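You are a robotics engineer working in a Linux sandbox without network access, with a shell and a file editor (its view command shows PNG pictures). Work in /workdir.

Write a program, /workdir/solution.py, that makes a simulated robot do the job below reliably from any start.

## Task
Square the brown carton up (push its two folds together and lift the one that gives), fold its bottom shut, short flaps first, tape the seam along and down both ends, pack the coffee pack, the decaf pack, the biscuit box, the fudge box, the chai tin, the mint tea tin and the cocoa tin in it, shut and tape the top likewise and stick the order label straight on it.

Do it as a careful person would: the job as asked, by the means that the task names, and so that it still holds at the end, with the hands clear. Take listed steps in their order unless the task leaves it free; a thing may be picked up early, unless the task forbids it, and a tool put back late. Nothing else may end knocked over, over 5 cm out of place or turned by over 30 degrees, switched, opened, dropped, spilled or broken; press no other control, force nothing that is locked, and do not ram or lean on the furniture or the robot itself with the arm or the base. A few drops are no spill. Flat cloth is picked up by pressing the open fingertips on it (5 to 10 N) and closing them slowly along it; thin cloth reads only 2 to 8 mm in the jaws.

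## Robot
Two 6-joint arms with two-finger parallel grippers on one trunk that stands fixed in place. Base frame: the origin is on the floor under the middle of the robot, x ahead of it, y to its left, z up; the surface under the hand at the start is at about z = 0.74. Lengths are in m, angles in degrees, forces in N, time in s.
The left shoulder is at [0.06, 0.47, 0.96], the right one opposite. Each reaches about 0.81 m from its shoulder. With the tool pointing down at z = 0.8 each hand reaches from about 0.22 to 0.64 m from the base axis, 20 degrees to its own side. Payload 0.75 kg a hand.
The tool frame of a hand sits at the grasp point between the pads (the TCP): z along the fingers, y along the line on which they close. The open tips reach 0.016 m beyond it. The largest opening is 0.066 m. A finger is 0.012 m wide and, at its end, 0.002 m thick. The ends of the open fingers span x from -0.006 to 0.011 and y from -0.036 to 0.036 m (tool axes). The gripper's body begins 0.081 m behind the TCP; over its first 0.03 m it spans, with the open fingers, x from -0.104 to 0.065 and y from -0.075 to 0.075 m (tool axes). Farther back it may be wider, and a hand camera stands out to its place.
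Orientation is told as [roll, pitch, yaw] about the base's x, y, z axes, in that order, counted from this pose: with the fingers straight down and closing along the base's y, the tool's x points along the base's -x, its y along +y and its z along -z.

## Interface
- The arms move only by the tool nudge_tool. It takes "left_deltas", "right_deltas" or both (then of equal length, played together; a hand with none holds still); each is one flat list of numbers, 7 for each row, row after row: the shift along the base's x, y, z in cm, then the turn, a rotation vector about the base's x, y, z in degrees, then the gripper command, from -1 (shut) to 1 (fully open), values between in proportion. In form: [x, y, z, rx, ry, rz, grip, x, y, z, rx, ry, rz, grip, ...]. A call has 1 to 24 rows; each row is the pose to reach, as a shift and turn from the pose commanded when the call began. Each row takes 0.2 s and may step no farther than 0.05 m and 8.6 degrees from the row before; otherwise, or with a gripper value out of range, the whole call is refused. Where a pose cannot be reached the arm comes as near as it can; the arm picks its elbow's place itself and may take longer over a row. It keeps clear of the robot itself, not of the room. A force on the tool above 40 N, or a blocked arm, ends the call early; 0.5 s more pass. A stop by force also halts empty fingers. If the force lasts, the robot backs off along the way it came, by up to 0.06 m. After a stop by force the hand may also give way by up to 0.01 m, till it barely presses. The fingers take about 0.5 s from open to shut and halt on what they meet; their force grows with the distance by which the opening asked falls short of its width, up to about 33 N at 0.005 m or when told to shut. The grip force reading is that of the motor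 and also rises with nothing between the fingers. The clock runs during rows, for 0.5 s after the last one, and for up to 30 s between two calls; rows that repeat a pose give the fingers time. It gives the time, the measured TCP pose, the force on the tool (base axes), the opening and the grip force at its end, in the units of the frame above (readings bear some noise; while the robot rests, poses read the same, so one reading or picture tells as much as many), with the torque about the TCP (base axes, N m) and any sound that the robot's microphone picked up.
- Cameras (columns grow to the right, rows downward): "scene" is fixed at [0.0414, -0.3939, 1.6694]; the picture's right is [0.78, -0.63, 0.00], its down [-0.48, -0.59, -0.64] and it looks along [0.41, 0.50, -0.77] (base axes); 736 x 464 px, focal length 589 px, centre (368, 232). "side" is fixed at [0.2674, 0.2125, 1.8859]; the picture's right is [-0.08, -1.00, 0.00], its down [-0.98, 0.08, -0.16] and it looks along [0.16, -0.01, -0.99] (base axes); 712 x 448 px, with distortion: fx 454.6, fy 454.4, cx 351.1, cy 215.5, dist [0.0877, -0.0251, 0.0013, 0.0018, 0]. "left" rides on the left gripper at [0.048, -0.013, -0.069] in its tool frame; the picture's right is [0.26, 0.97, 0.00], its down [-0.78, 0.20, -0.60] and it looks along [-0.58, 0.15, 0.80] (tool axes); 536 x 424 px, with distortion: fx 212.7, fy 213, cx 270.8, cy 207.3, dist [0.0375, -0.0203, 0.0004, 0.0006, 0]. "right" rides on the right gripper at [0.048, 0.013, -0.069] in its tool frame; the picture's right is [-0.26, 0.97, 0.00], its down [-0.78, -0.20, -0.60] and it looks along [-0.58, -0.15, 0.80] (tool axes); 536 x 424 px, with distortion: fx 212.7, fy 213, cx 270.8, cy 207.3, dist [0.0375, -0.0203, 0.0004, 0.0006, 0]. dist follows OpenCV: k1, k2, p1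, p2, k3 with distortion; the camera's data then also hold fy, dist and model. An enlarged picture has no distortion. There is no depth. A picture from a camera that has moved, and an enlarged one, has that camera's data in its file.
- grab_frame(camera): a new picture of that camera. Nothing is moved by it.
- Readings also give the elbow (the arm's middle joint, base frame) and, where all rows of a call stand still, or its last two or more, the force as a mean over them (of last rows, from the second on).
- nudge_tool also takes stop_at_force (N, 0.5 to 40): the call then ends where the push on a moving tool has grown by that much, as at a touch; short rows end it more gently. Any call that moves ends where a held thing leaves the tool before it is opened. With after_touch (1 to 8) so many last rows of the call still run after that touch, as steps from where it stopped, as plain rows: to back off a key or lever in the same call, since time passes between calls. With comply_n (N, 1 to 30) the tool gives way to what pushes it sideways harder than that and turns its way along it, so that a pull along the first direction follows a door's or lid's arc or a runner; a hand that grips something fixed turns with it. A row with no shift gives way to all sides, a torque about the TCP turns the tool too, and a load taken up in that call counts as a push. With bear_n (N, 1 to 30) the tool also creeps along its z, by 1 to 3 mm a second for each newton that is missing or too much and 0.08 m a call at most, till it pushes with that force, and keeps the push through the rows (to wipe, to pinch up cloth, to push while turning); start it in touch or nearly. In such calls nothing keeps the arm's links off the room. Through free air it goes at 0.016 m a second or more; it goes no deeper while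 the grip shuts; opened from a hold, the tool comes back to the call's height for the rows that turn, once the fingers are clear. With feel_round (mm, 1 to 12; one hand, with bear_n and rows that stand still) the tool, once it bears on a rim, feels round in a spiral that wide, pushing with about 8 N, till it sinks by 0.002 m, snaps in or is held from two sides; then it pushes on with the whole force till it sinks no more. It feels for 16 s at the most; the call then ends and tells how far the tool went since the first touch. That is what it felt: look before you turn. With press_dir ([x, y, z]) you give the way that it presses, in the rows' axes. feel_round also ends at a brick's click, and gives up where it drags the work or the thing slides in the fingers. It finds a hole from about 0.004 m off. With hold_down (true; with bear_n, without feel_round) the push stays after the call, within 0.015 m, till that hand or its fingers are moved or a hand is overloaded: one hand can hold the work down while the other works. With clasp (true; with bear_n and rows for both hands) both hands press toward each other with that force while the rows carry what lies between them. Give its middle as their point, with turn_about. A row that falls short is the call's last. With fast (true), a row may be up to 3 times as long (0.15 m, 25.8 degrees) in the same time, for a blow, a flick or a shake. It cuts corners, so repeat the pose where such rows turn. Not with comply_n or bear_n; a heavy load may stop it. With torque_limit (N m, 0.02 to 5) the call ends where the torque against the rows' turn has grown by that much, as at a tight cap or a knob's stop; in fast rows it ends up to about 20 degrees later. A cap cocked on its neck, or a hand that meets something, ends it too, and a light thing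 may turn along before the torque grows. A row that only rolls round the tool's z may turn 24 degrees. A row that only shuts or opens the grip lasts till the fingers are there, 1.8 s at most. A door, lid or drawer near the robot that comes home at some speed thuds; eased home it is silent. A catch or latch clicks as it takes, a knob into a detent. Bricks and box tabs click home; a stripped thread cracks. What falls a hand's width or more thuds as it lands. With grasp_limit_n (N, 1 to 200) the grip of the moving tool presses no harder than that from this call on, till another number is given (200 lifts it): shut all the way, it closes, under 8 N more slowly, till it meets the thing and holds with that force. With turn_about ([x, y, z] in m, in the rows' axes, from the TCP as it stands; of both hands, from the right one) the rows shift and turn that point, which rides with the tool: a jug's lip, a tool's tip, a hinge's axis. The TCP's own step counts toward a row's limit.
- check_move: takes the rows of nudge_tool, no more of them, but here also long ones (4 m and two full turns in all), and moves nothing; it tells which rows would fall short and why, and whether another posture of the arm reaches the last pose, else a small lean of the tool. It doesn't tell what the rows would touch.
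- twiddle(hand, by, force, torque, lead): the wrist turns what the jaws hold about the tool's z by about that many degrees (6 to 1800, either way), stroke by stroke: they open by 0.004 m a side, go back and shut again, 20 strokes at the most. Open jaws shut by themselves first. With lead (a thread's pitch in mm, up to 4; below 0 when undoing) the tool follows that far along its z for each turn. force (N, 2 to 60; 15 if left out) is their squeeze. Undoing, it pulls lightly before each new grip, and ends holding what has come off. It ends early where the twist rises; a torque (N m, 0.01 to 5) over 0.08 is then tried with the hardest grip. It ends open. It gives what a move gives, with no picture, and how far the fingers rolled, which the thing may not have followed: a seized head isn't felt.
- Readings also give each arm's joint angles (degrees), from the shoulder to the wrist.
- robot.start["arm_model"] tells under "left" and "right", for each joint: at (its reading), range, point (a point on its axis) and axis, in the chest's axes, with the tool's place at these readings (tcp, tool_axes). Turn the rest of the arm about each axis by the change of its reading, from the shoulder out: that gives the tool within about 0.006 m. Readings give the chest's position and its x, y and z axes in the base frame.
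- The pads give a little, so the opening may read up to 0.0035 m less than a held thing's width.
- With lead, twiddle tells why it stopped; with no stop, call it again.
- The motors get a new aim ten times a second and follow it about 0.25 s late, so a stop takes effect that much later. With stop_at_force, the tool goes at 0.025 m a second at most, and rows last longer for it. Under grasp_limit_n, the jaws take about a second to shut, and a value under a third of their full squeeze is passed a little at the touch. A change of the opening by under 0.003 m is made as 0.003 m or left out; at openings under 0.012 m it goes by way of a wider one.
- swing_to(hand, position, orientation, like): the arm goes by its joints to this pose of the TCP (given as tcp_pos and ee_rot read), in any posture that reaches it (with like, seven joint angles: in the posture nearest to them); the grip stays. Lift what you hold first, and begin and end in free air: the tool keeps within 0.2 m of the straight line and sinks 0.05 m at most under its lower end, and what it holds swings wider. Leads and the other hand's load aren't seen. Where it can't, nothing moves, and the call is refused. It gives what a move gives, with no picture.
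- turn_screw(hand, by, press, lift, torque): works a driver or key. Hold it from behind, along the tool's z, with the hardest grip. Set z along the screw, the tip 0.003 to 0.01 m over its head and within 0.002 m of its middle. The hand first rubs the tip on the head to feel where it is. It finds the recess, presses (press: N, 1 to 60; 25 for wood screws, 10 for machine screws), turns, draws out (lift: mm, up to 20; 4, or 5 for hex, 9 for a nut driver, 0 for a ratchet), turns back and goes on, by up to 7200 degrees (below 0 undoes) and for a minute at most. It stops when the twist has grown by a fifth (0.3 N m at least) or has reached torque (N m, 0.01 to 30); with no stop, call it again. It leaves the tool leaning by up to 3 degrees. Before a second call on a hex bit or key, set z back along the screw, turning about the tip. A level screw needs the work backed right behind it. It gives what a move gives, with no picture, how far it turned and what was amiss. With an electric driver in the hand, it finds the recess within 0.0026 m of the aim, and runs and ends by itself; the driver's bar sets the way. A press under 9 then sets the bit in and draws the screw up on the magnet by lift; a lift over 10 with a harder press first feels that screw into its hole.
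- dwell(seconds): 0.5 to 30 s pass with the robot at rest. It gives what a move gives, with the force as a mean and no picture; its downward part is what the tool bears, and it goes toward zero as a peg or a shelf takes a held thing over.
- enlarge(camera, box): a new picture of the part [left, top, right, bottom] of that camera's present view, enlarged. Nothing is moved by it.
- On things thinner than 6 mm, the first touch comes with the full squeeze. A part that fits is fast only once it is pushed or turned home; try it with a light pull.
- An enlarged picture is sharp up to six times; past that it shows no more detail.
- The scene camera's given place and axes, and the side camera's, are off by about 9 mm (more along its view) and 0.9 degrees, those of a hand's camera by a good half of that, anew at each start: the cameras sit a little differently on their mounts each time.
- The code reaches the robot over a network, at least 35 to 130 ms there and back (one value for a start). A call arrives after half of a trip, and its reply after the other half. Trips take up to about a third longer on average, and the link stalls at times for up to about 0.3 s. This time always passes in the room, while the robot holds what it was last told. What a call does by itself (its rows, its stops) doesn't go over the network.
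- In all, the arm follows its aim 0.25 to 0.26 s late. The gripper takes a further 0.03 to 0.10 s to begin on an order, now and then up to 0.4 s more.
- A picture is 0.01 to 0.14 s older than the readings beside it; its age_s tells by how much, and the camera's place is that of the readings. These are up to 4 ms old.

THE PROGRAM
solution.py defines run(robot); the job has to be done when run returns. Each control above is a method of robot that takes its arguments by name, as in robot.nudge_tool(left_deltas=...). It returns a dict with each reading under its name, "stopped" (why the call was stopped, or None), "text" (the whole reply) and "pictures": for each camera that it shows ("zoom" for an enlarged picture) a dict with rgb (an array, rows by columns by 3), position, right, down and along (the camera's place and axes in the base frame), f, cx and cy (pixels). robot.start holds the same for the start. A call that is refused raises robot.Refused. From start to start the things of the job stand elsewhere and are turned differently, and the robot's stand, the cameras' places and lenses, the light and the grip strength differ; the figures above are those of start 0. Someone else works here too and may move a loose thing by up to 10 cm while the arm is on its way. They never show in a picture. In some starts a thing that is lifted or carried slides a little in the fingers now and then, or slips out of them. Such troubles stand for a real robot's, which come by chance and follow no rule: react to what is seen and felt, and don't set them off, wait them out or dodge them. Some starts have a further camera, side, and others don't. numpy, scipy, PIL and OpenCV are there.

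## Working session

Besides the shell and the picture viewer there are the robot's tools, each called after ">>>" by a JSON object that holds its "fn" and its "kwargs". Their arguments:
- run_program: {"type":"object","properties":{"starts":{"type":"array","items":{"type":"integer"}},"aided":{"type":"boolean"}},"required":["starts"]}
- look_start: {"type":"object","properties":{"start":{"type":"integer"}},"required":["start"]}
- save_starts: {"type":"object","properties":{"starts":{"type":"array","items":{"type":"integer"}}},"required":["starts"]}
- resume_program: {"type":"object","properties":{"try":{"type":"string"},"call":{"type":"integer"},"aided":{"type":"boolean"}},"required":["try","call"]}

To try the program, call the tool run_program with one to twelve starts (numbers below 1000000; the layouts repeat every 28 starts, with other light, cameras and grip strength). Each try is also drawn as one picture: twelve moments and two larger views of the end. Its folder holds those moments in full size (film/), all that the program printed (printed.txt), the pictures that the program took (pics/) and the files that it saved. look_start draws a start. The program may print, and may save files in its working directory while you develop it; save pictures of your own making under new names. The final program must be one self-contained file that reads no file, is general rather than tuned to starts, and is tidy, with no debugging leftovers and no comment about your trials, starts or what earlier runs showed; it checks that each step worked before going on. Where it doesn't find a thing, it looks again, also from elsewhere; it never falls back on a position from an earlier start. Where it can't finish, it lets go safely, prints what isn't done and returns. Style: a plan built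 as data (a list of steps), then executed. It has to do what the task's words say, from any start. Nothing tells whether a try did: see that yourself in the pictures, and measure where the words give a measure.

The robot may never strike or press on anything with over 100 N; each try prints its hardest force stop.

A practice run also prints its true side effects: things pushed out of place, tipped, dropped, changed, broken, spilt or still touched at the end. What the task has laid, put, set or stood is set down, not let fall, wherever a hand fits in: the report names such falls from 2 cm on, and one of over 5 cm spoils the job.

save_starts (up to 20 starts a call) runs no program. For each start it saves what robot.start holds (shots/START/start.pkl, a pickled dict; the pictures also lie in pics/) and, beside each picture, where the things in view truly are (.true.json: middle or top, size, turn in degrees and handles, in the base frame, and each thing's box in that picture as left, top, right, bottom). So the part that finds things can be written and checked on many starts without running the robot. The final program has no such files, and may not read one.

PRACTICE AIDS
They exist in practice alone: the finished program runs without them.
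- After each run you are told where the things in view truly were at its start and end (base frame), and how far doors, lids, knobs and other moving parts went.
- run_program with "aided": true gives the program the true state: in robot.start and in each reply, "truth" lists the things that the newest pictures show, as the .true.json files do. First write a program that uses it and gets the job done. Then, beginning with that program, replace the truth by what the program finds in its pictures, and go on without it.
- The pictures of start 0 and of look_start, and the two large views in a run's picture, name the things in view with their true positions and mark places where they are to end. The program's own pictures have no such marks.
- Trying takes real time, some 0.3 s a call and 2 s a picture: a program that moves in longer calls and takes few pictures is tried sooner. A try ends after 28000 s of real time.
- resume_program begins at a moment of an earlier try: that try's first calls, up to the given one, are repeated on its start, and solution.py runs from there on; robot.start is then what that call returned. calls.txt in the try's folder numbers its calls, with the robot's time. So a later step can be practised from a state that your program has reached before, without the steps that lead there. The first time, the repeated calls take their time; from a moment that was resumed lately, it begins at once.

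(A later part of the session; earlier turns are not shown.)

>>> {"fn": "run_program", "kwargs": {"starts": [19,20,21,22,23]}}

```text
start 19: the program ran to its end; ended at 1022 s after 654 calls; force stops 0; side effects: none; picture: runs/195_start19/film.png
truly, at the start (base frame, m): brown carton middle [0.449, -0.039, 0.742], turned -106.0 degrees; coffee pack middle [0.348, 0.257, 0.757], turned 99.0 degrees; brown carton inside top [0.406, -0.027, 0.828], turned -106.0 degrees; decaf pack middle [0.432, 0.147, 0.757], turned 178.0 degrees; biscuit box middle [0.576, 0.4, 0.755], turned -178.0 degrees; fudge box middle [0.565, 0.228, 0.754], turned 21.0 degrees; chai tin middle [0.408, 0.423, 0.758], turned -179.0 degrees; mint tea tin middle [0.508, 0.302, 0.758], turned 179.0 degrees; cocoa tin middle [0.629, 0.106, 0.758], turned -40.0 degrees; order label middle [0.678, -0.324, 0.815], turned -85.0 degrees; brown carton back bottom flap middle [0.312, -0.177, 0.752], turned to 0.0 degrees (shut 90.0, open 0.0); brown carton front bottom flap middle [0.358, -0.014, 0.742], turned to 0.0 degrees (shut 90.0, open 0.0); brown carton left bottom flap middle [0.372, 0.019, 0.749], turned to 0.0 degrees (shut 90.0, open 0.0); brown carton back wall middle [0.402, -0.203, 0.752], turned to 178.0 degrees (shut 90.0, open 0.0); brown carton left wall middle [0.458, -0.006, 0.749], turned to 2.0 degrees (shut 90.0, open 0.0); brown carton back top flap middle [0.492, -0.229, 0.752], turned to 0.0 degrees (shut 90.0, open 0.0)
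truly, at the end (base frame, m): brown carton middle [0.418, 0.03, 0.792], turned -20.0 degrees; coffee pack middle [0.368, 0.021, 0.764], turned 160.0 degrees; brown carton inside top [0.388, -0.051, 0.748], turned -20.0 degrees; decaf pack middle [0.466, -0.018, 0.764], turned 160.0 degrees; biscuit box middle [0.325, -0.093, 0.762], turned 158.0 degrees; fudge box middle [0.421, -0.13, 0.761], turned -20.0 degrees; chai tin middle [0.449, -0.081, 0.765], turned 70.0 degrees; mint tea tin middle [0.398, -0.058, 0.761], turned 161.0 degrees; cocoa tin middle [0.341, -0.035, 0.765], turned -21.0 degrees; order label middle [0.375, -0.091, 0.845], turned -110.0 degrees; brown carton back top flap middle [0.379, -0.094, 0.843], turned to 90.2 degrees (shut 90.0, open 0.0); brown carton front top flap middle [0.403, -0.01, 0.843], turned to 90.2 degrees (shut 90.0, open 0.0); brown carton left top flap middle [0.318, -0.024, 0.839], turned to 90.0 degrees (shut 90.0, open 0.0); brown carton right top flap middle [0.464, -0.081, 0.839], turned to 90.0 degrees (shut 90.0, open 0.0); brown carton back wall middle [0.364, -0.135, 0.792], turned to 92.0 degrees (shut 90.0, open 0.0); red tape gun middle [0.412, -0.474, 0.769], turned 10.0 degrees
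truly, parts that move: brown carton back bottom flap turns from 90 (shut) to 0 (open) degrees: 0 at the start, -0.8 to 90.4 on the way, 90 at the end; brown carton front bottom flap turns from 90 (shut) to 0 (open) degrees: 0 at the start, -0.6 to 90.4 on the way, 90 at the end; brown carton left bottom flap turns from 90 (shut) to 0 (open) degrees: 0 at the start, 0 to 155 on the way, 89.7 at the end; brown carton back wall turns from 90 (shut) to 0 (open) degrees: 178 at the start, 45 to 178 on the way, 92 at the end; brown carton left wall turns from 90 (shut) to 0 (open) degrees: 2 at the start, 2 to 135 on the way, 88 at the end; brown carton back top flap turns from 90 (shut) to 0 (open) degrees: 0 at the start, -0.6 to 90.3 on the way, 90.2 at the end; brown carton left top flap turns from 90 (shut) to 0 (open) degrees: 0 at the start, 0 to 129.5 on the way, 90 at the end; brown carton front top flap turns from 90 (shut) to 0 (open) degrees: 0 at the start, 0 to 90.3 on the way, 90.2 at the end
Done.

start 20: the program ran to its end; ended at 1056 s after 724 calls; force stops 3, the hardest at 40 N; side effects: none; picture: runs/195_start20/film.png
truly, at the start (base frame, m): brown carton middle [0.485, 0.017, 0.742], turned -88.0 degrees; coffee pack middle [0.342, 0.201, 0.757], turned -10.0 degrees; brown carton inside top [0.44, 0.015, 0.828], turned -88.0 degrees; decaf pack middle [0.713, 0.338, 0.757], turned 92.0 degrees; biscuit box middle [0.483, 0.23, 0.755], turned 63.0 degrees; fudge box middle [0.613, 0.396, 0.754], turned 22.0 degrees; chai tin middle [0.601, 0.182, 0.758], turned -111.0 degrees; mint tea tin middle [0.48, 0.399, 0.758], turned -132.0 degrees; cocoa tin middle [0.625, 0.289, 0.758], turned 160.0 degrees; order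 label middle [0.746, -0.307, 0.815], turned -80.0 degrees; brown carton front bottom flap middle [0.391, 0.013, 0.742], turned to 0.0 degrees (shut 90.0, open 0.0); brown carton back bottom flap middle [0.398, -0.156, 0.752], turned to 0.0 degrees (shut 90.0, open 0.0); brown carton left bottom flap middle [0.393, 0.049, 0.749], turned to 0.0 degrees (shut 90.0, open 0.0); brown carton right bottom flap middle [0.403, -0.191, 0.745], turned to -0.0 degrees (shut 90.0, open 0.0); brown carton back wall middle [0.491, -0.152, 0.752], turned to 178.0 degrees (shut 90.0, open 0.0); brown carton left wall middle [0.483, 0.052, 0.749], turned to 2.0 degrees (shut 90.0, open 0.0)
truly, at the end (base frame, m): brown carton middle [0.423, 0.021, 0.792], turned -22.0 degrees; coffee pack middle [0.368, 0.016, 0.764], turned -22.0 degrees; decaf pack middle [0.468, -0.026, 0.764], turned 159.0 degrees; biscuit box middle [0.318, -0.092, 0.762], turned -24.0 degrees; fudge box middle [0.41, -0.135, 0.761], turned -22.0 degrees; chai tin middle [0.446, -0.09, 0.765], turned -114.0 degrees; mint tea tin middle [0.397, -0.065, 0.761], turned -114.0 degrees; cocoa tin middle [0.342, -0.037, 0.765], turned 159.0 degrees; order label middle [0.367, -0.097, 0.845], turned -111.0 degrees; brown carton back top flap middle [0.374, -0.099, 0.843], turned to 90.2 degrees (shut 90.0, open 0.0); brown carton front top flap middle [0.407, -0.018, 0.843], turned to 90.2 degrees (shut 90.0, open 0.0); brown carton right top flap middle [0.463, -0.089, 0.839], turned to 90.0 degrees (shut 90.0, open 0.0); brown carton left top flap middle [0.318, -0.029, 0.839], turned to 90.0 degrees (shut 90.0, open 0.0); brown carton back wall middle [0.357, -0.139, 0.792], turned to 90.2 degrees (shut 90.0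, open 0.0); red tape gun middle [0.46, -0.423, 0.769], turned 11.0 degrees; brown carton left wall middle [0.278, -0.013, 0.792], turned to 89.8 degrees (shut 90.0, open 0.0)
truly, parts that move: brown carton front bottom flap turns from 90 (shut) to 0 (open) degrees: 0 at the start, 0 to 90.5 on the way, 90 at the end; brown carton back bottom flap turns from 90 (shut) to 0 (open) degrees: 0 at the start, -0.5 to 90.5 on the way, 90 at the end; brown carton left bottom flap turns from 90 (shut) to 0 (open) degrees: 0 at the start, 0 to 153.2 on the way, 89.7 at the end; brown carton right bottom flap turns from 90 (shut) to 0 (open) degrees: -0 at the start, -0 to 153.2 on the way, 89.7 at the end; brown carton back wall turns from 90 (shut) to 0 (open) degrees: 178 at the start, 45 to 178 on the way, 90.2 at the end; brown carton left wall turns from 90 (shut) to 0 (open) degrees: 2 at the start, 2 to 135 on the way, 89.8 at the end; brown carton left top flap turns from 90 (shut) to 0 (open) degrees: 0 at the start, 0 to 129.4 on the way, 90 at the end; brown carton front top flap turns from 90 (shut) to 0 (open) degrees: 0 at the start, 0 to 90.3 on the way, 90.2 at the end
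take the label: stopped in row 11 (right hand): the force on the tool passed its limit at 40 N (the readings are from after the stop); the commanded pose is now the measured one
take the label: stopped in row 5 (right hand): the force on the tool passed its limit at 40 N (the readings are from after the stop); the commanded pose is now the measured one
take the label: stopped in row 5 (right hand): the force on the tool passed its limit at 40 N (the readings are from after the stop); the commanded pose is now the measured one
Done.

start 21: the program ran to its end; ended at 597 s after 368 calls; force stops 1, the hardest at 40 N; side effects: none; picture: runs/195_start21/film.png
truly, at the start (base frame, m): brown carton middle [0.45, 0.015, 0.742], turned -90.0 degrees; coffee pack middle [0.293, 0.282, 0.757], turned 92.0 degrees; brown carton inside top [0.405, 0.015, 0.828], turned -90.0 degrees; decaf pack middle [0.681, 0.219, 0.757], turned -111.0 degrees; biscuit box middle [0.464, 0.421, 0.755], turned -171.0 degrees; fudge box middle [0.43, 0.294, 0.754], turned -68.0 degrees; chai tin middle [0.586, 0.417, 0.758], turned -19.0 degrees; mint tea tin middle [0.323, 0.392, 0.758], turned 91.0 degrees; cocoa tin middle [0.512, 0.236, 0.758], turned -140.0 degrees; order label middle [0.695, -0.37, 0.815], turned -90.0 degrees; brown carton back bottom flap middle [0.356, -0.155, 0.752], turned to 0.0 degrees (shut 90.0, open 0.0); brown carton front bottom flap middle [0.356, 0.015, 0.742], turned to 0.0 degrees (shut 90.0, open 0.0); brown carton left bottom flap middle [0.36, 0.05, 0.749], turned to 0.0 degrees (shut 90.0, open 0.0); brown carton back wall middle [0.45, -0.155, 0.752], turned to 178.0 degrees (shut 90.0, open 0.0); brown carton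 left wall middle [0.45, 0.05, 0.749], turned to 2.0 degrees (shut 90.0, open 0.0); brown carton back top flap middle [0.544, -0.155, 0.752], turned to 0.0 degrees (shut 90.0, open 0.0)
truly, at the end (base frame, m): brown carton middle [0.532, 0.004, 0.864], turned -121.0 degrees; coffee pack middle [0.293, 0.282, 0.757], turned 92.0 degrees; brown carton inside top [0.525, -0.093, 0.86], turned -121.0 degrees; decaf pack middle [0.681, 0.219, 0.757], turned -111.0 degrees; biscuit box middle [0.464, 0.421, 0.755], turned -171.0 degrees; fudge box middle [0.43, 0.294, 0.754], turned -68.0 degrees; chai tin middle [0.586, 0.417, 0.758], turned -19.0 degrees; mint tea tin middle [0.323, 0.392, 0.758], turned 91.0 degrees; cocoa tin middle [0.512, 0.236, 0.758], turned -140.0 degrees; order label middle [0.695, -0.37, 0.815], turned -90.0 degrees; brown carton right top flap middle [0.41, -0.029, 0.969], turned to 21.8 degrees (shut 90.0, open 0.0); brown carton right wall middle [0.484, -0.074, 0.985], turned to 87.8 degrees (shut 90.0, open 0.0); brown carton front top flap middle [0.451, 0.052, 0.864], turned to 1.1 degrees (shut 90.0, open 0.0); brown carton back wall middle [0.442, -0.145, 0.863], turned to 92.2 degrees (shut 90.0, open 0.0); brown carton back top flap middle [0.362, -0.096, 0.863], turned to 0.5 degrees (shut 90.0, open 0.0); brown carton back bottom flap middle [0.507, -0.134, 0.865], turned to 90.2 degrees (shut 90.0, open 0.0)
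truly, parts that move: brown carton back bottom flap turns from 90 (shut) to 0 (open) degrees: 0 at the start, -0.6 to 90.3 on the way, 90.2 at the end; brown carton front bottom flap turns from 90 (shut) to 0 (open) degrees: 0 at the start, 0 to 90.4 on the way, 90.3 at the end; brown carton left bottom flap turns from 90 (shut) to 0 (open) degrees: 0 at the start, 0 to 154.4 on the way, 92.2 at the end; brown carton back wall turns from 90 (shut) to 0 (open) degrees: 178 at the start, 45 to 178 on the way, 92.2 at the end; brown carton left wall turns from 90 (shut) to 0 (open) degrees: 2 at the start, 2 to 135 on the way, 87.7 at the end; brown carton back top flap turns from 90 (shut) to 0 (open) degrees: 0 at the start, 0 to 0.5 on the way, 0.5 at the end; brown carton front top flap turns from 90 (shut) to 0 (open) degrees: 0 at the start, 0 to 1.6 on the way, 1.1 at the end; brown carton left top flap turns from 90 (shut) to 0 (open) degrees: 0 at the start, 0 to 1.3 on the way, 1.3 at the end
turn the carton over: the carton isn't as it should be
turn the carton over: the carton isn't as it should be
pack the coffee pack: the carton isn't as it should be
pack the coffee pack: stopped in row 1 (right hand): the force on the tool passed its limit at 40 N (the readings are from after the stop); the commanded pose is now the measured one
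pack the coffee pack: the carton isn't as it should be
pack the coffee pack: the carton isn't as it should be
pack the coffee pack: the carton isn't as it should be
Not done: pack the coffee pack; pack the decaf pack; pack the biscuit box; pack the fudge box; pack the chai tin; pack the mint tea tin; pack the cocoa tin; fold the top's short flaps; fold a long flap over them; shut and tape the top; take the label; stick it on; see that the gun is back in its place

start 22: the program ran to its end; ended at 1068 s after 701 calls; force stops 0; side effects: none; picture: runs/195_start22/film.png
truly, at the start (base frame, m): brown carton middle [0.45, 0.115, 0.742], turned -90.0 degrees; coffee pack middle [0.355, 0.294, 0.757], turned -3.0 degrees; brown carton inside top [0.405, 0.115, 0.828], turned -90.0 degrees; decaf pack middle [0.472, 0.312, 0.757], turned -124.0 degrees; biscuit box middle [0.656, 0.131, 0.755], turned 66.0 degrees; fudge box middle [0.651, 0.244, 0.754], turned 31.0 degrees; chai tin middle [0.303, 0.447, 0.758], turned 174.0 degrees; mint tea tin middle [0.376, 0.539, 0.758], turned 11.0 degrees; cocoa tin middle [0.655, 0.448, 0.758], turned -58.0 degrees; order label middle [0.695, -0.27, 0.815], turned -90.0 degrees; brown carton back bottom flap middle [0.356, -0.055, 0.752], turned to 0.0 degrees (shut 90.0, open 0.0); brown carton back wall middle [0.45, -0.055, 0.752], turned to 178.0 degrees (shut 90.0, open 0.0); brown carton left bottom flap middle [0.36, 0.15, 0.749], turned to 0.0 degrees (shut 90.0, open 0.0); brown carton left wall middle [0.45, 0.15, 0.749], turned to 2.0 degrees (shut 90.0, open 0.0); brown carton front bottom flap middle [0.356, 0.115, 0.742], turned to 0.0 degrees (shut 90.0, open 0.0); brown carton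 back top flap middle [0.544, -0.055, 0.752], turned to 0.0 degrees (shut 90.0, open 0.0)
truly, at the end (base frame, m): brown carton middle [0.426, 0.033, 0.792], turned -21.0 degrees; coffee pack middle [0.373, 0.026, 0.764], turned -21.0 degrees; decaf pack middle [0.466, -0.014, 0.764], turned 158.0 degrees; biscuit box middle [0.331, -0.087, 0.762], turned -24.0 degrees; fudge box middle [0.426, -0.126, 0.761], turned -23.0 degrees; chai tin middle [0.452, -0.076, 0.765], turned 67.0 degrees; cocoa tin middle [0.345, -0.028, 0.765], turned 159.0 degrees; order label middle [0.37, -0.087, 0.845], turned -111.0 degrees; brown carton back top flap middle [0.383, -0.09, 0.843], turned to 90.2 degrees (shut 90.0, open 0.0); brown carton front top flap middle [0.411, -0.007, 0.843], turned to 90.2 degrees (shut 90.0, open 0.0); red tape gun middle [0.461, -0.327, 0.769], turned 10.0 degrees; brown carton right top flap middle [0.47, -0.078, 0.839], turned to 90.0 degrees (shut 90.0, open 0.0); brown carton left top flap middle [0.324, -0.019, 0.839], turned to 90.0 degrees (shut 90.0, open 0.0); brown carton back wall middle [0.367, -0.13, 0.792], turned to 91.5 degrees (shut 90.0, open 0.0); brown carton left wall middle [0.283, -0.005, 0.792], turned to 88.5 degrees (shut 90.0, open 0.0); brown carton right wall middle [0.51, -0.093, 0.792], turned to 88.5 degrees (shut 90.0, open 0.0)
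truly, parts that move: brown carton back bottom flap turns from 90 (shut) to 0 (open) degrees: 0 at the start, -0.8 to 90.4 on the way, 90 at the end; brown carton back wall turns from 90 (shut) to 0 (open) degrees: 178 at the start, 45 to 178 on the way, 91.5 at the end; brown carton left bottom flap turns from 90 (shut) to 0 (open) degrees: 0 at the start, 0 to 153.2 on the way, 89.7 at the end; brown carton left wall turns from 90 (shut) to 0 (open) degrees: 2 at the start, 2 to 135 on the way, 88.5 at the end; brown carton front bottom flap turns from 90 (shut) to 0 (open) degrees: 0 at the start, 0 to 90.4 on the way, 90 at the end; brown carton back top flap turns from 90 (shut) to 0 (open) degrees: 0 at the start, 0 to 90.3 on the way, 90.2 at the end; brown carton front top flap turns from 90 (shut) to 0 (open) degrees: 0 at the start, 0 to 90.3 on the way, 90.2 at the end; brown carton left top flap turns from 90 (shut) to 0 (open) degrees: 0 at the start, 0 to 129.5 on the way, 90 at the end
Done.

start 23: the program ran to its end; ended at 993 s after 650 calls; force stops 0; side effects: none; picture: runs/195_start23/film.png
truly, at the start (base frame, m): brown carton middle [0.5, 0.065, 0.742], turned -90.0 degrees; coffee pack middle [0.39, 0.28, 0.757], turned -87.0 degrees; brown carton inside top [0.455, 0.065, 0.828], turned -90.0 degrees; decaf pack middle [0.475, 0.28, 0.757], turned -92.0 degrees; biscuit box middle [0.695, 0.18, 0.755], turned -56.0 degrees; fudge box middle [0.695, 0.365, 0.754], turned 138.0 degrees; chai tin middle [0.43, 0.478, 0.758], turned -109.0 degrees; mint tea tin middle [0.395, 0.376, 0.758], turned -73.0 degrees; cocoa tin middle [0.569, 0.47, 0.758], turned -113.0 degrees; order label middle [0.745, -0.32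, 0.815], turned -90.0 degrees; brown carton back bottom flap middle [0.406, -0.105, 0.752], turned to 0.0 degrees (shut 90.0, open 0.0); brown carton front bottom flap middle [0.406, 0.065, 0.742], turned to 0.0 degrees (shut 90.0, open 0.0); brown carton left bottom flap middle [0.41, 0.1, 0.749], turned to 0.0 degrees (shut 90.0, open 0.0); brown carton back wall middle [0.5, -0.105, 0.752], turned to 178.0 degrees (shut 90.0, open 0.0); brown carton left wall middle [0.5, 0.1, 0.749], turned to 2.0 degrees (shut 90.0, open 0.0); brown carton back top flap middle [0.594, -0.105, 0.752], turned to 0.0 degrees (shut 90.0, open 0.0)
truly, at the end (base frame, m): brown carton middle [0.42, 0.023, 0.792], turned -21.0 degrees; coffee pack middle [0.361, 0.017, 0.764], turned -19.0 degrees; brown carton inside top [0.389, -0.058, 0.748], turned -21.0 degrees; decaf pack middle [0.459, -0.02, 0.764], turned -21.0 degrees; biscuit box middle [0.32, -0.097, 0.762], turned 159.0 degrees; fudge box middle [0.424, -0.138, 0.761], turned 160.0 degrees; chai tin middle [0.447, -0.082, 0.765], turned 160.0 degrees; mint tea tin middle [0.389, -0.06, 0.761], turned -111.0 degrees; cocoa tin middle [0.34, -0.041, 0.765], turned -111.0 degrees; order label middle [0.369, -0.094, 0.845], turned -110.0 degrees; brown carton back top flap middle [0.372, -0.098, 0.843], turned to 90.2 degrees (shut 90.0, open 0.0); brown carton front top flap middle [0.405, -0.017, 0.843], turned to 90.2 degrees (shut 90.0, open 0.0); brown carton right top flap middle [0.462, -0.085, 0.839], turned to 90.0 degrees (shut 90.0, open 0.0); brown carton left top flap middle [0.314, -0.03, 0.839], turned to 90.0 degrees (shut 90.0, open 0.0); brown carton back wall middle [0.356, -0.139, 0.792], turned to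 89.4 degrees (shut 90.0, open 0.0); red tape gun middle [0.511, -0.374, 0.769], turned 14.0 degrees
truly, parts that move: brown carton back bottom flap turns from 90 (shut) to 0 (open) degrees: 0 at the start, -1.7 to 90.4 on the way, 90 at the end; brown carton front bottom flap turns from 90 (shut) to 0 (open) degrees: 0 at the start, 0 to 90.4 on the way, 90 at the end; brown carton left bottom flap turns from 90 (shut) to 0 (open) degrees: 0 at the start, 0 to 153.6 on the way, 89.7 at the end; brown carton back wall turns from 90 (shut) to 0 (open) degrees: 178 at the start, 45 to 178 on the way, 89.4 at the end; brown carton left wall turns from 90 (shut) to 0 (open) degrees: 2 at the start, 2 to 135 on the way, 90.6 at the end; brown carton back top flap turns from 90 (shut) to 0 (open) degrees: 0 at the start, -1.7 to 90.3 on the way, 90.2 at the end; brown carton front top flap turns from 90 (shut) to 0 (open) degrees: 0 at the start, 0 to 90.3 on the way, 90.2 at the end; brown carton left top flap turns from 90 (shut) to 0 (open) degrees: 0 at the start, -0.2 to 129.4 on the way, 90 at the end
Done.
```

View /workdir/runs/195_start21/film.png

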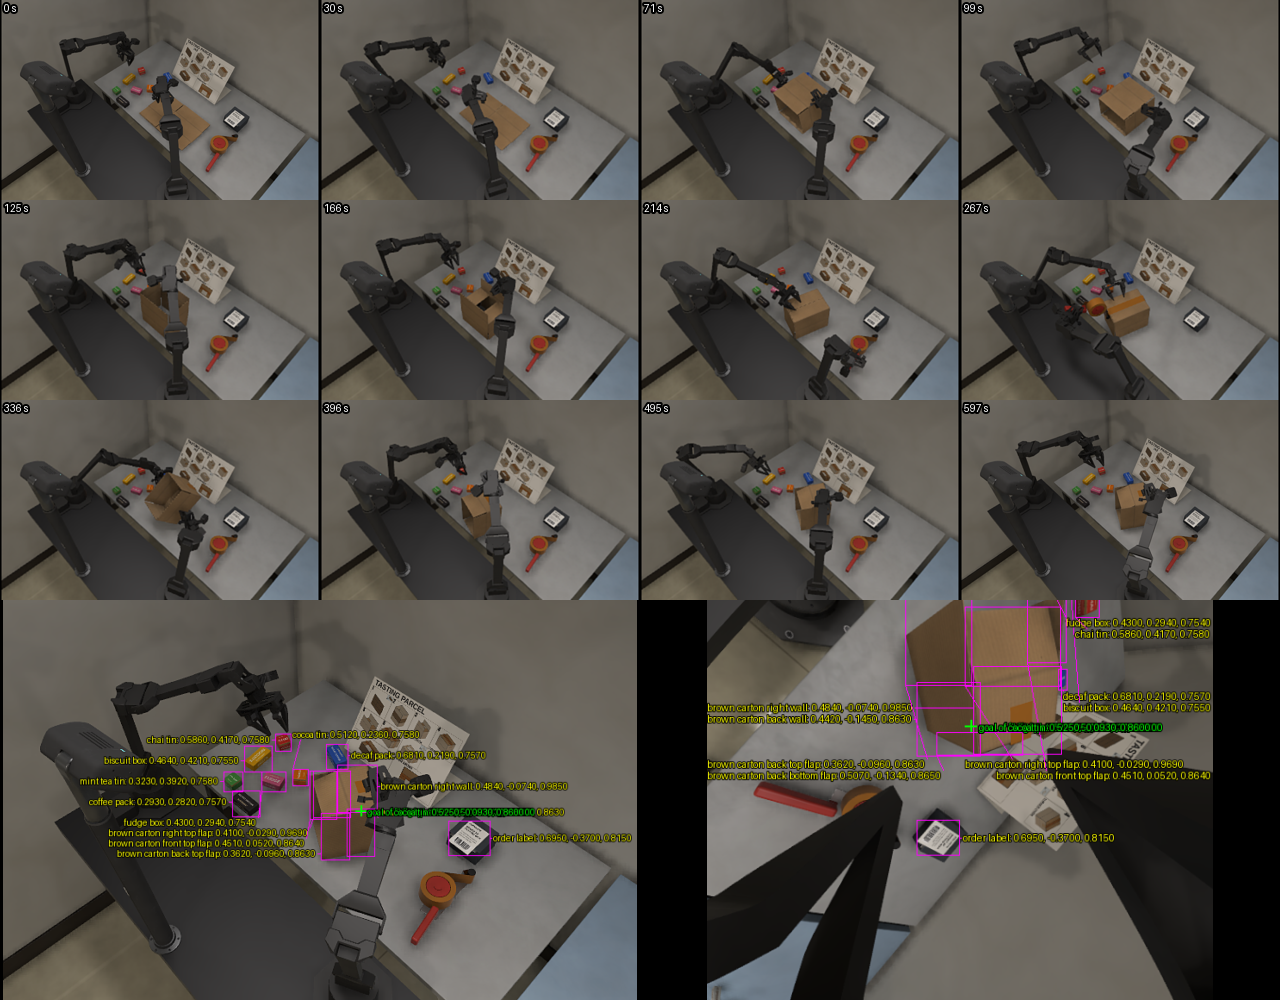

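```bash
cd /workdir; cat src/job.py
```

```text
# ---------------------------------------------------------------- the job: looking

# pairs of places from which the two hands look round: x, y, z and turns about x, y, z from pointing down
SURVEY = [((0.36, 0.39, 0.91, -40, -5, 90), (0.51, -0.01, 0.95, 35, -30, 75)),
          ((0.46, 0.13, 1.11, -50, -30, 90), (0.47, -0.44, 0.92, 35, 5, 90)),
          ((0.40, 0.12, 0.94, 15, -30, 60), (0.30, -0.41, 0.94, 25, -20, 90)),
          ((0.43, 0.22, 0.90, -50, 20, 0), (0.49, -0.41, 0.91, 45, -10, 0)),
          ((0.44, 0.16, 0.90, 0, -10, -90), (0.45, -0.25, 1.00, 45, -25, -90)),
          ((0.30, 0.24, 0.92, -20, -30, -90), (0.33, -0.36, 1.03, 0, -15, 0)),
          ((0.36, 0.32, 0.90, -40, -20, -15), (0.45, -0.03, 0.92, 40, 5, 30)),
          ((0.36, 0.35, 1.03, 0, -10, 0), (0.35, -0.02, 0.99, 5, -25, 30))]
# the table, the beam that carries the arms, and what stands at the table's back
ROOM = [(Pose((0.5, 0, TABLE - 0.1)), (1.2, 2.4, 0.2)), (Pose((0, 0, 0.7)), (0.3, 1.2, 0.28)), (Pose((0.86, 0.1, 0.87)), (0.2, 0.7, 0.26))]
UNSEEN = (Pose((0.5, 0, TABLE)), (0.6, 1.6, 0.16))  # what may stand on the table before it has been looked over
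# places from which a hand looks at the carton (ahead of it, to the hand's side of it, height), each with others in its stead
OVER = ((-0.03, 0.14, 1.26), (-0.04, 0.16, 1.22), (-0.05, 0.18, 1.2), (-0.1, 0.24, 1.2))
BESIDE = ((-0.04, 0.3, 1.14), (-0.04, 0.3, 1.08), (-0.06, 0.24, 1.16), (-0.1, 0.36, 1.1), (0, 0.36, 1.05))
AHEAD = ((0.12, 0.24, 1.14), (0.12, 0.24, 1.08), (0.1, 0.26, 1.04), (0.06, 0.3, 1.08), (0, 0.36, 1.05))
BEHIND = ((-0.18, 0.17, 1.18), (-0.16, 0.18, 1.14), (-0.14, 0.2, 1.1), (-0.14, 0.3, 1.1))
SPOT = vec(0.39, -0.05)  # where both hands reach all round the carton


class Eyes:
    """Keeps track of where the things are."""

    def __init__(self, robot):
        self.rig = Rig(robot, self.obstacles)
        self.arms = self.left, self.right = self.rig.arms
        self.carton, self.gun, self.label = Carton(), Gun(), order_label()
        self.goods = {item.name: item for item in goods()}
        self.things = [self.gun, self.label, *self.goods.values()]
        self.gun_home = self.held = self.holding = None
        self.attempt, self.extra, self.veer = 0, 0.0, np.zeros(3)

    def obstacles(self, *but):
        if self.carton.pose is None:
            return ROOM + [UNSEEN]
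        return ROOM + [block for thing in [self.carton] + self.things if thing not in but for block in thing.bulk()]

    def lookalikes(self):
        """The outlines of the things on the table that may show in the colour of card."""
        return [thing.pose @ outline for thing, outline in
                [(self.gun, drum(0.062, 0.055, (0.036, 0.0085, 0))), (self.gun, block((0.09, 0.08, 0.055), (0.115, -0.025, 0)))]
                + [(item, block(item.size + 0.008)) for item in self.goods.values()] if thing.pose and thing.on_table]

    def look_round(self):
        views = []
        for pair in SURVEY:
            poses = [Pose(p[:3], rot(X, p[3]) @ rot(Y, p[4]) @ rot(Z, p[5]) @ DOWN) for p in pair]
            self.rig.travel({arm: [pose, pose] for arm, pose in zip(self.arms, poses)}, grip=1)
            views += [self.rig.look(arm) for arm in self.arms]
        return views

    def survey(self):
        """Looks the table over, finds the things and learns the arms' and cameras' errors from them."""
        views, flat = self.look_round() + (self.look_over() if self.attempt else []), flat_carton()
        for arm in self.arms:
            study_hand(arm, [view for view in views if view.arm is arm])
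        calibrate(self.arms, views, self.gun, flat, list(self.goods.values()))
        for arm in self.arms:
            arm.read(self.rig.reply)
            arm.aim = arm.pose
        for thing in [flat] + self.things:
            if thing.pose is None:
                self.pick_out(thing, views, BENCH)
        if flat.pose is None:
            raise Failed("the carton isn't found")
        flat.arrange(vec(*flat.state[:2], wrap(flat.state[2], 180)))
        self.carton.arrange(np.r_[(flat.pose @ (Y * WIDTH / 2))[:2], flat.state[2], FLAT, np.zeros(8)])
        for thing in self.things:
            if thing.pose is None:
                self.find(thing)
        self.gun_home = self.gun.state

    def are_found(self):
        return self.gun_home is not None

    def pick_out(self, thing, views, area):
        """Searches an area for a thing, on its side too if it has fallen; leaves it where it was thought to be unless it is found."""
        known = thing.state, thing.pose
        others = [other for other in self.things if other is not thing and other.pose and other.on_table]
        avoid = [(other.pose @ other.foot, other.size[1] / 2 + 0.012) for other in others]
        if self.carton.pose and not self.carton.lying and thing in self.things:
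            avoid += [(self.carton.pose @ (x * X), 0.1) for x in (-0.04, 0.04)]

        def best_fit():
            place, fit = search(views, thing, area, avoid)
            thing.arrange(place)
            return refine(views, thing) if fit > 0.45 else 0.0, (thing.state, thing.pose)

        fit, found = best_fit()
        if thing.has_fallen and fit < 0.75:
            thing.tip()
            if best_fit()[0] > max(fit + 0.05, 0.55):
                return True
            thing.tip()
        thing.state, thing.pose = found if fit > 0.45 else known
        return fit > 0.45

    def confirm(self, thing, views):
        """Updates a thing's place from fresh pictures; false if they don't show it thereabouts."""
        known = thing.state
        if thing is self.carton:
            sigma = np.r_[0.02, 0.02, 6, np.zeros(9)]
            stays = match(views, thing, sigma, self.lookalikes()) > 0.8 and np.all(np.abs(thing.state - known) <= sigma * 0.7)
            thing.arrange(known)
            return stays
        if refine(views, thing) > 0.7:
            return True
        thing.arrange(known)
        return self.pick_out(thing, views, around(known, 0.13))

    def seek(self, thing):
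        """Looks for a thing where it was, from several sides, and then all over the table; gives whether it is found."""
        if thing.pose:
            target = thing.pose @ (Z * thing.size[2])
            for arm in sorted(self.arms, key=lambda arm: norm(arm.shoulder - target)):
                for swing in (0, 50, -50):
                    toward = rot(Z, swing) @ unit((arm.shoulder - target) * vec(1, 1, 0))
                    pose = self.rig.vantage(arm, target, [target + out * toward + up * Z for out, up in ((0.08, 0.25), (0.18, 0.25), (0.2, 0.35))])
                    if pose:
                        self.rig.travel({arm: [pose, pose]}, grip=1)
                        if self.pick_out(thing, [self.rig.look(arm)], around(thing.state, 0.15)):
                            return True
        return self.pick_out(thing, self.look_over(), BENCH)

    def find(self, thing):
        if thing is self.carton:
            self.watch()
        elif not self.seek(thing):
            raise Failed("the %s isn't found" % thing.name)

    def look_over(self):
        """Pictures of the whole table from high up."""
        views = []
        for arm in self.arms:
            for x, y in ((0.6, 0.05), (0.3, 0.05), (0.33, 0.5), (0.6, 0.45)):
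                target = vec(x, y * arm.side, TABLE)
                pose = self.rig.vantage(arm, target, [vec(0.6 * x + 0.12, (0.5 * y + 0.17) * arm.side, z) for z in (1.16, 1.1, 1.2)])
                if pose:
                    self.rig.travel({arm: [pose, pose]}, grip=1)
                    views.append(self.rig.look(arm))
        return views

    def stand_back(self, *arms, eyes=BESIDE):
        """Takes hands to where they are out of the way and see the carton; gives those that get there."""
        target = self.carton.pose.p + 0.02 * Z
        poses = {arm: self.rig.vantage(arm, target, [vec(target[0] + x, target[1] + y * arm.side, z) for x, y, z in eyes]) for arm in arms}
        paths = {arm: [pose, pose] for arm, pose in poses.items() if pose}
        if paths:
            self.rig.travel(paths, grip=1)
        return list(paths)

    def watch(self, *arms):
        """Looks at the carton and fits its place and its folds; gives the pictures."""
        carton, arms = self.carton, arms or self.arms
        look = lambda eyes: [self.rig.look(arm) for arm in self.stand_back(*arms, eyes=eyes)]
        known, over = carton.state, look(OVER)
        sigma = np.r_[0.04, 0.04, 12, 30 if carton.lying else 3, np.zeros(4), np.full(4, 0 if carton.lying else 20)]
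        for eyes in (BESIDE, AHEAD, BEHIND):
            views = over + look(eyes)
            for turn in (0, 35, -35, 70, -70) if views else ():
                carton.arrange(known + turn * (np.arange(12) == 2))
                if match(views, carton, sigma, self.lookalikes()) > 0.85 and refine(views, carton, sigma / 4) > 0.55:
                    return views
            carton.arrange(known)
        raise Failed("the carton isn't as it should be")

    def stays(self, thing, paths):
        """Takes open hands along {arm: [pose, ...]} as long as a look from each pose shows a thing where it was."""
        first = thing.pose
        for poses in zip(*paths.values()):
            self.rig.travel({arm: [pose] for arm, pose in zip(paths, poses)}, grip=1)
            self.rig.settle(*paths, within=0.003)
            for _ in range(3):
                last = thing.pose
                if not self.confirm(thing, [self.rig.look(arm) for arm in paths]):
                    self.find(thing)
                    return False
                if last.is_near(thing.pose, 0.004, 3):
                    break
            if not first.is_near(thing.pose, 0.015, 8):
                return False
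        return True

    def approach(self, thing, plan):
        """Brings the hands to where they begin on a thing; `plan` gives their paths and whatever else it has chosen, which is handed on."""
        for _ in range(5):
            paths, choice = plan()
            if self.stays(thing, paths):
                return choice
        raise Failed("the %s doesn't stay put" % thing.name)

    def set_down(self, arm, pose, opening, speed=0.05):
        """Lowers what a hand holds onto what is to bear it, and opens the jaws so far."""
        thing, arm.weight = arm.holds, 0.0
        self.rig.push(arm, pose, speed=speed, hold=1)
        thing.on_table = True
        arm.carry()
        self.rig.grip(arm, opening, hold=2)


def best_of(options, what):
    """The choice with the highest score among (score, choice); a score of None rules it out."""
    options = [option for option in options if option[0] is not None]
    if not options:
        raise Failed("there is no way to " + what)
    return max(options, key=lambda option: option[0])[1]


def ease(arm, poses, room=None, enough=10.0):
    """How much an arm has to spare at the tightest of some poses, up to enough; None if it can't take them all."""
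    spare = enough
    for pose in poses:
        spare = min(spare, arm.slack(pose))
        if spare < 1:
            return None
    if np.abs(np.diff([arm.postures(pose)[0][0] for pose in poses], axis=0)).max(initial=0) > 140:
        return None
    if room:
        spare = min(spare, min(room(pose) for pose in poses) / 0.001 + 1)
    return spare if spare >= 1 else None


def less(score, cost):
    return None if score is None else score - cost
```

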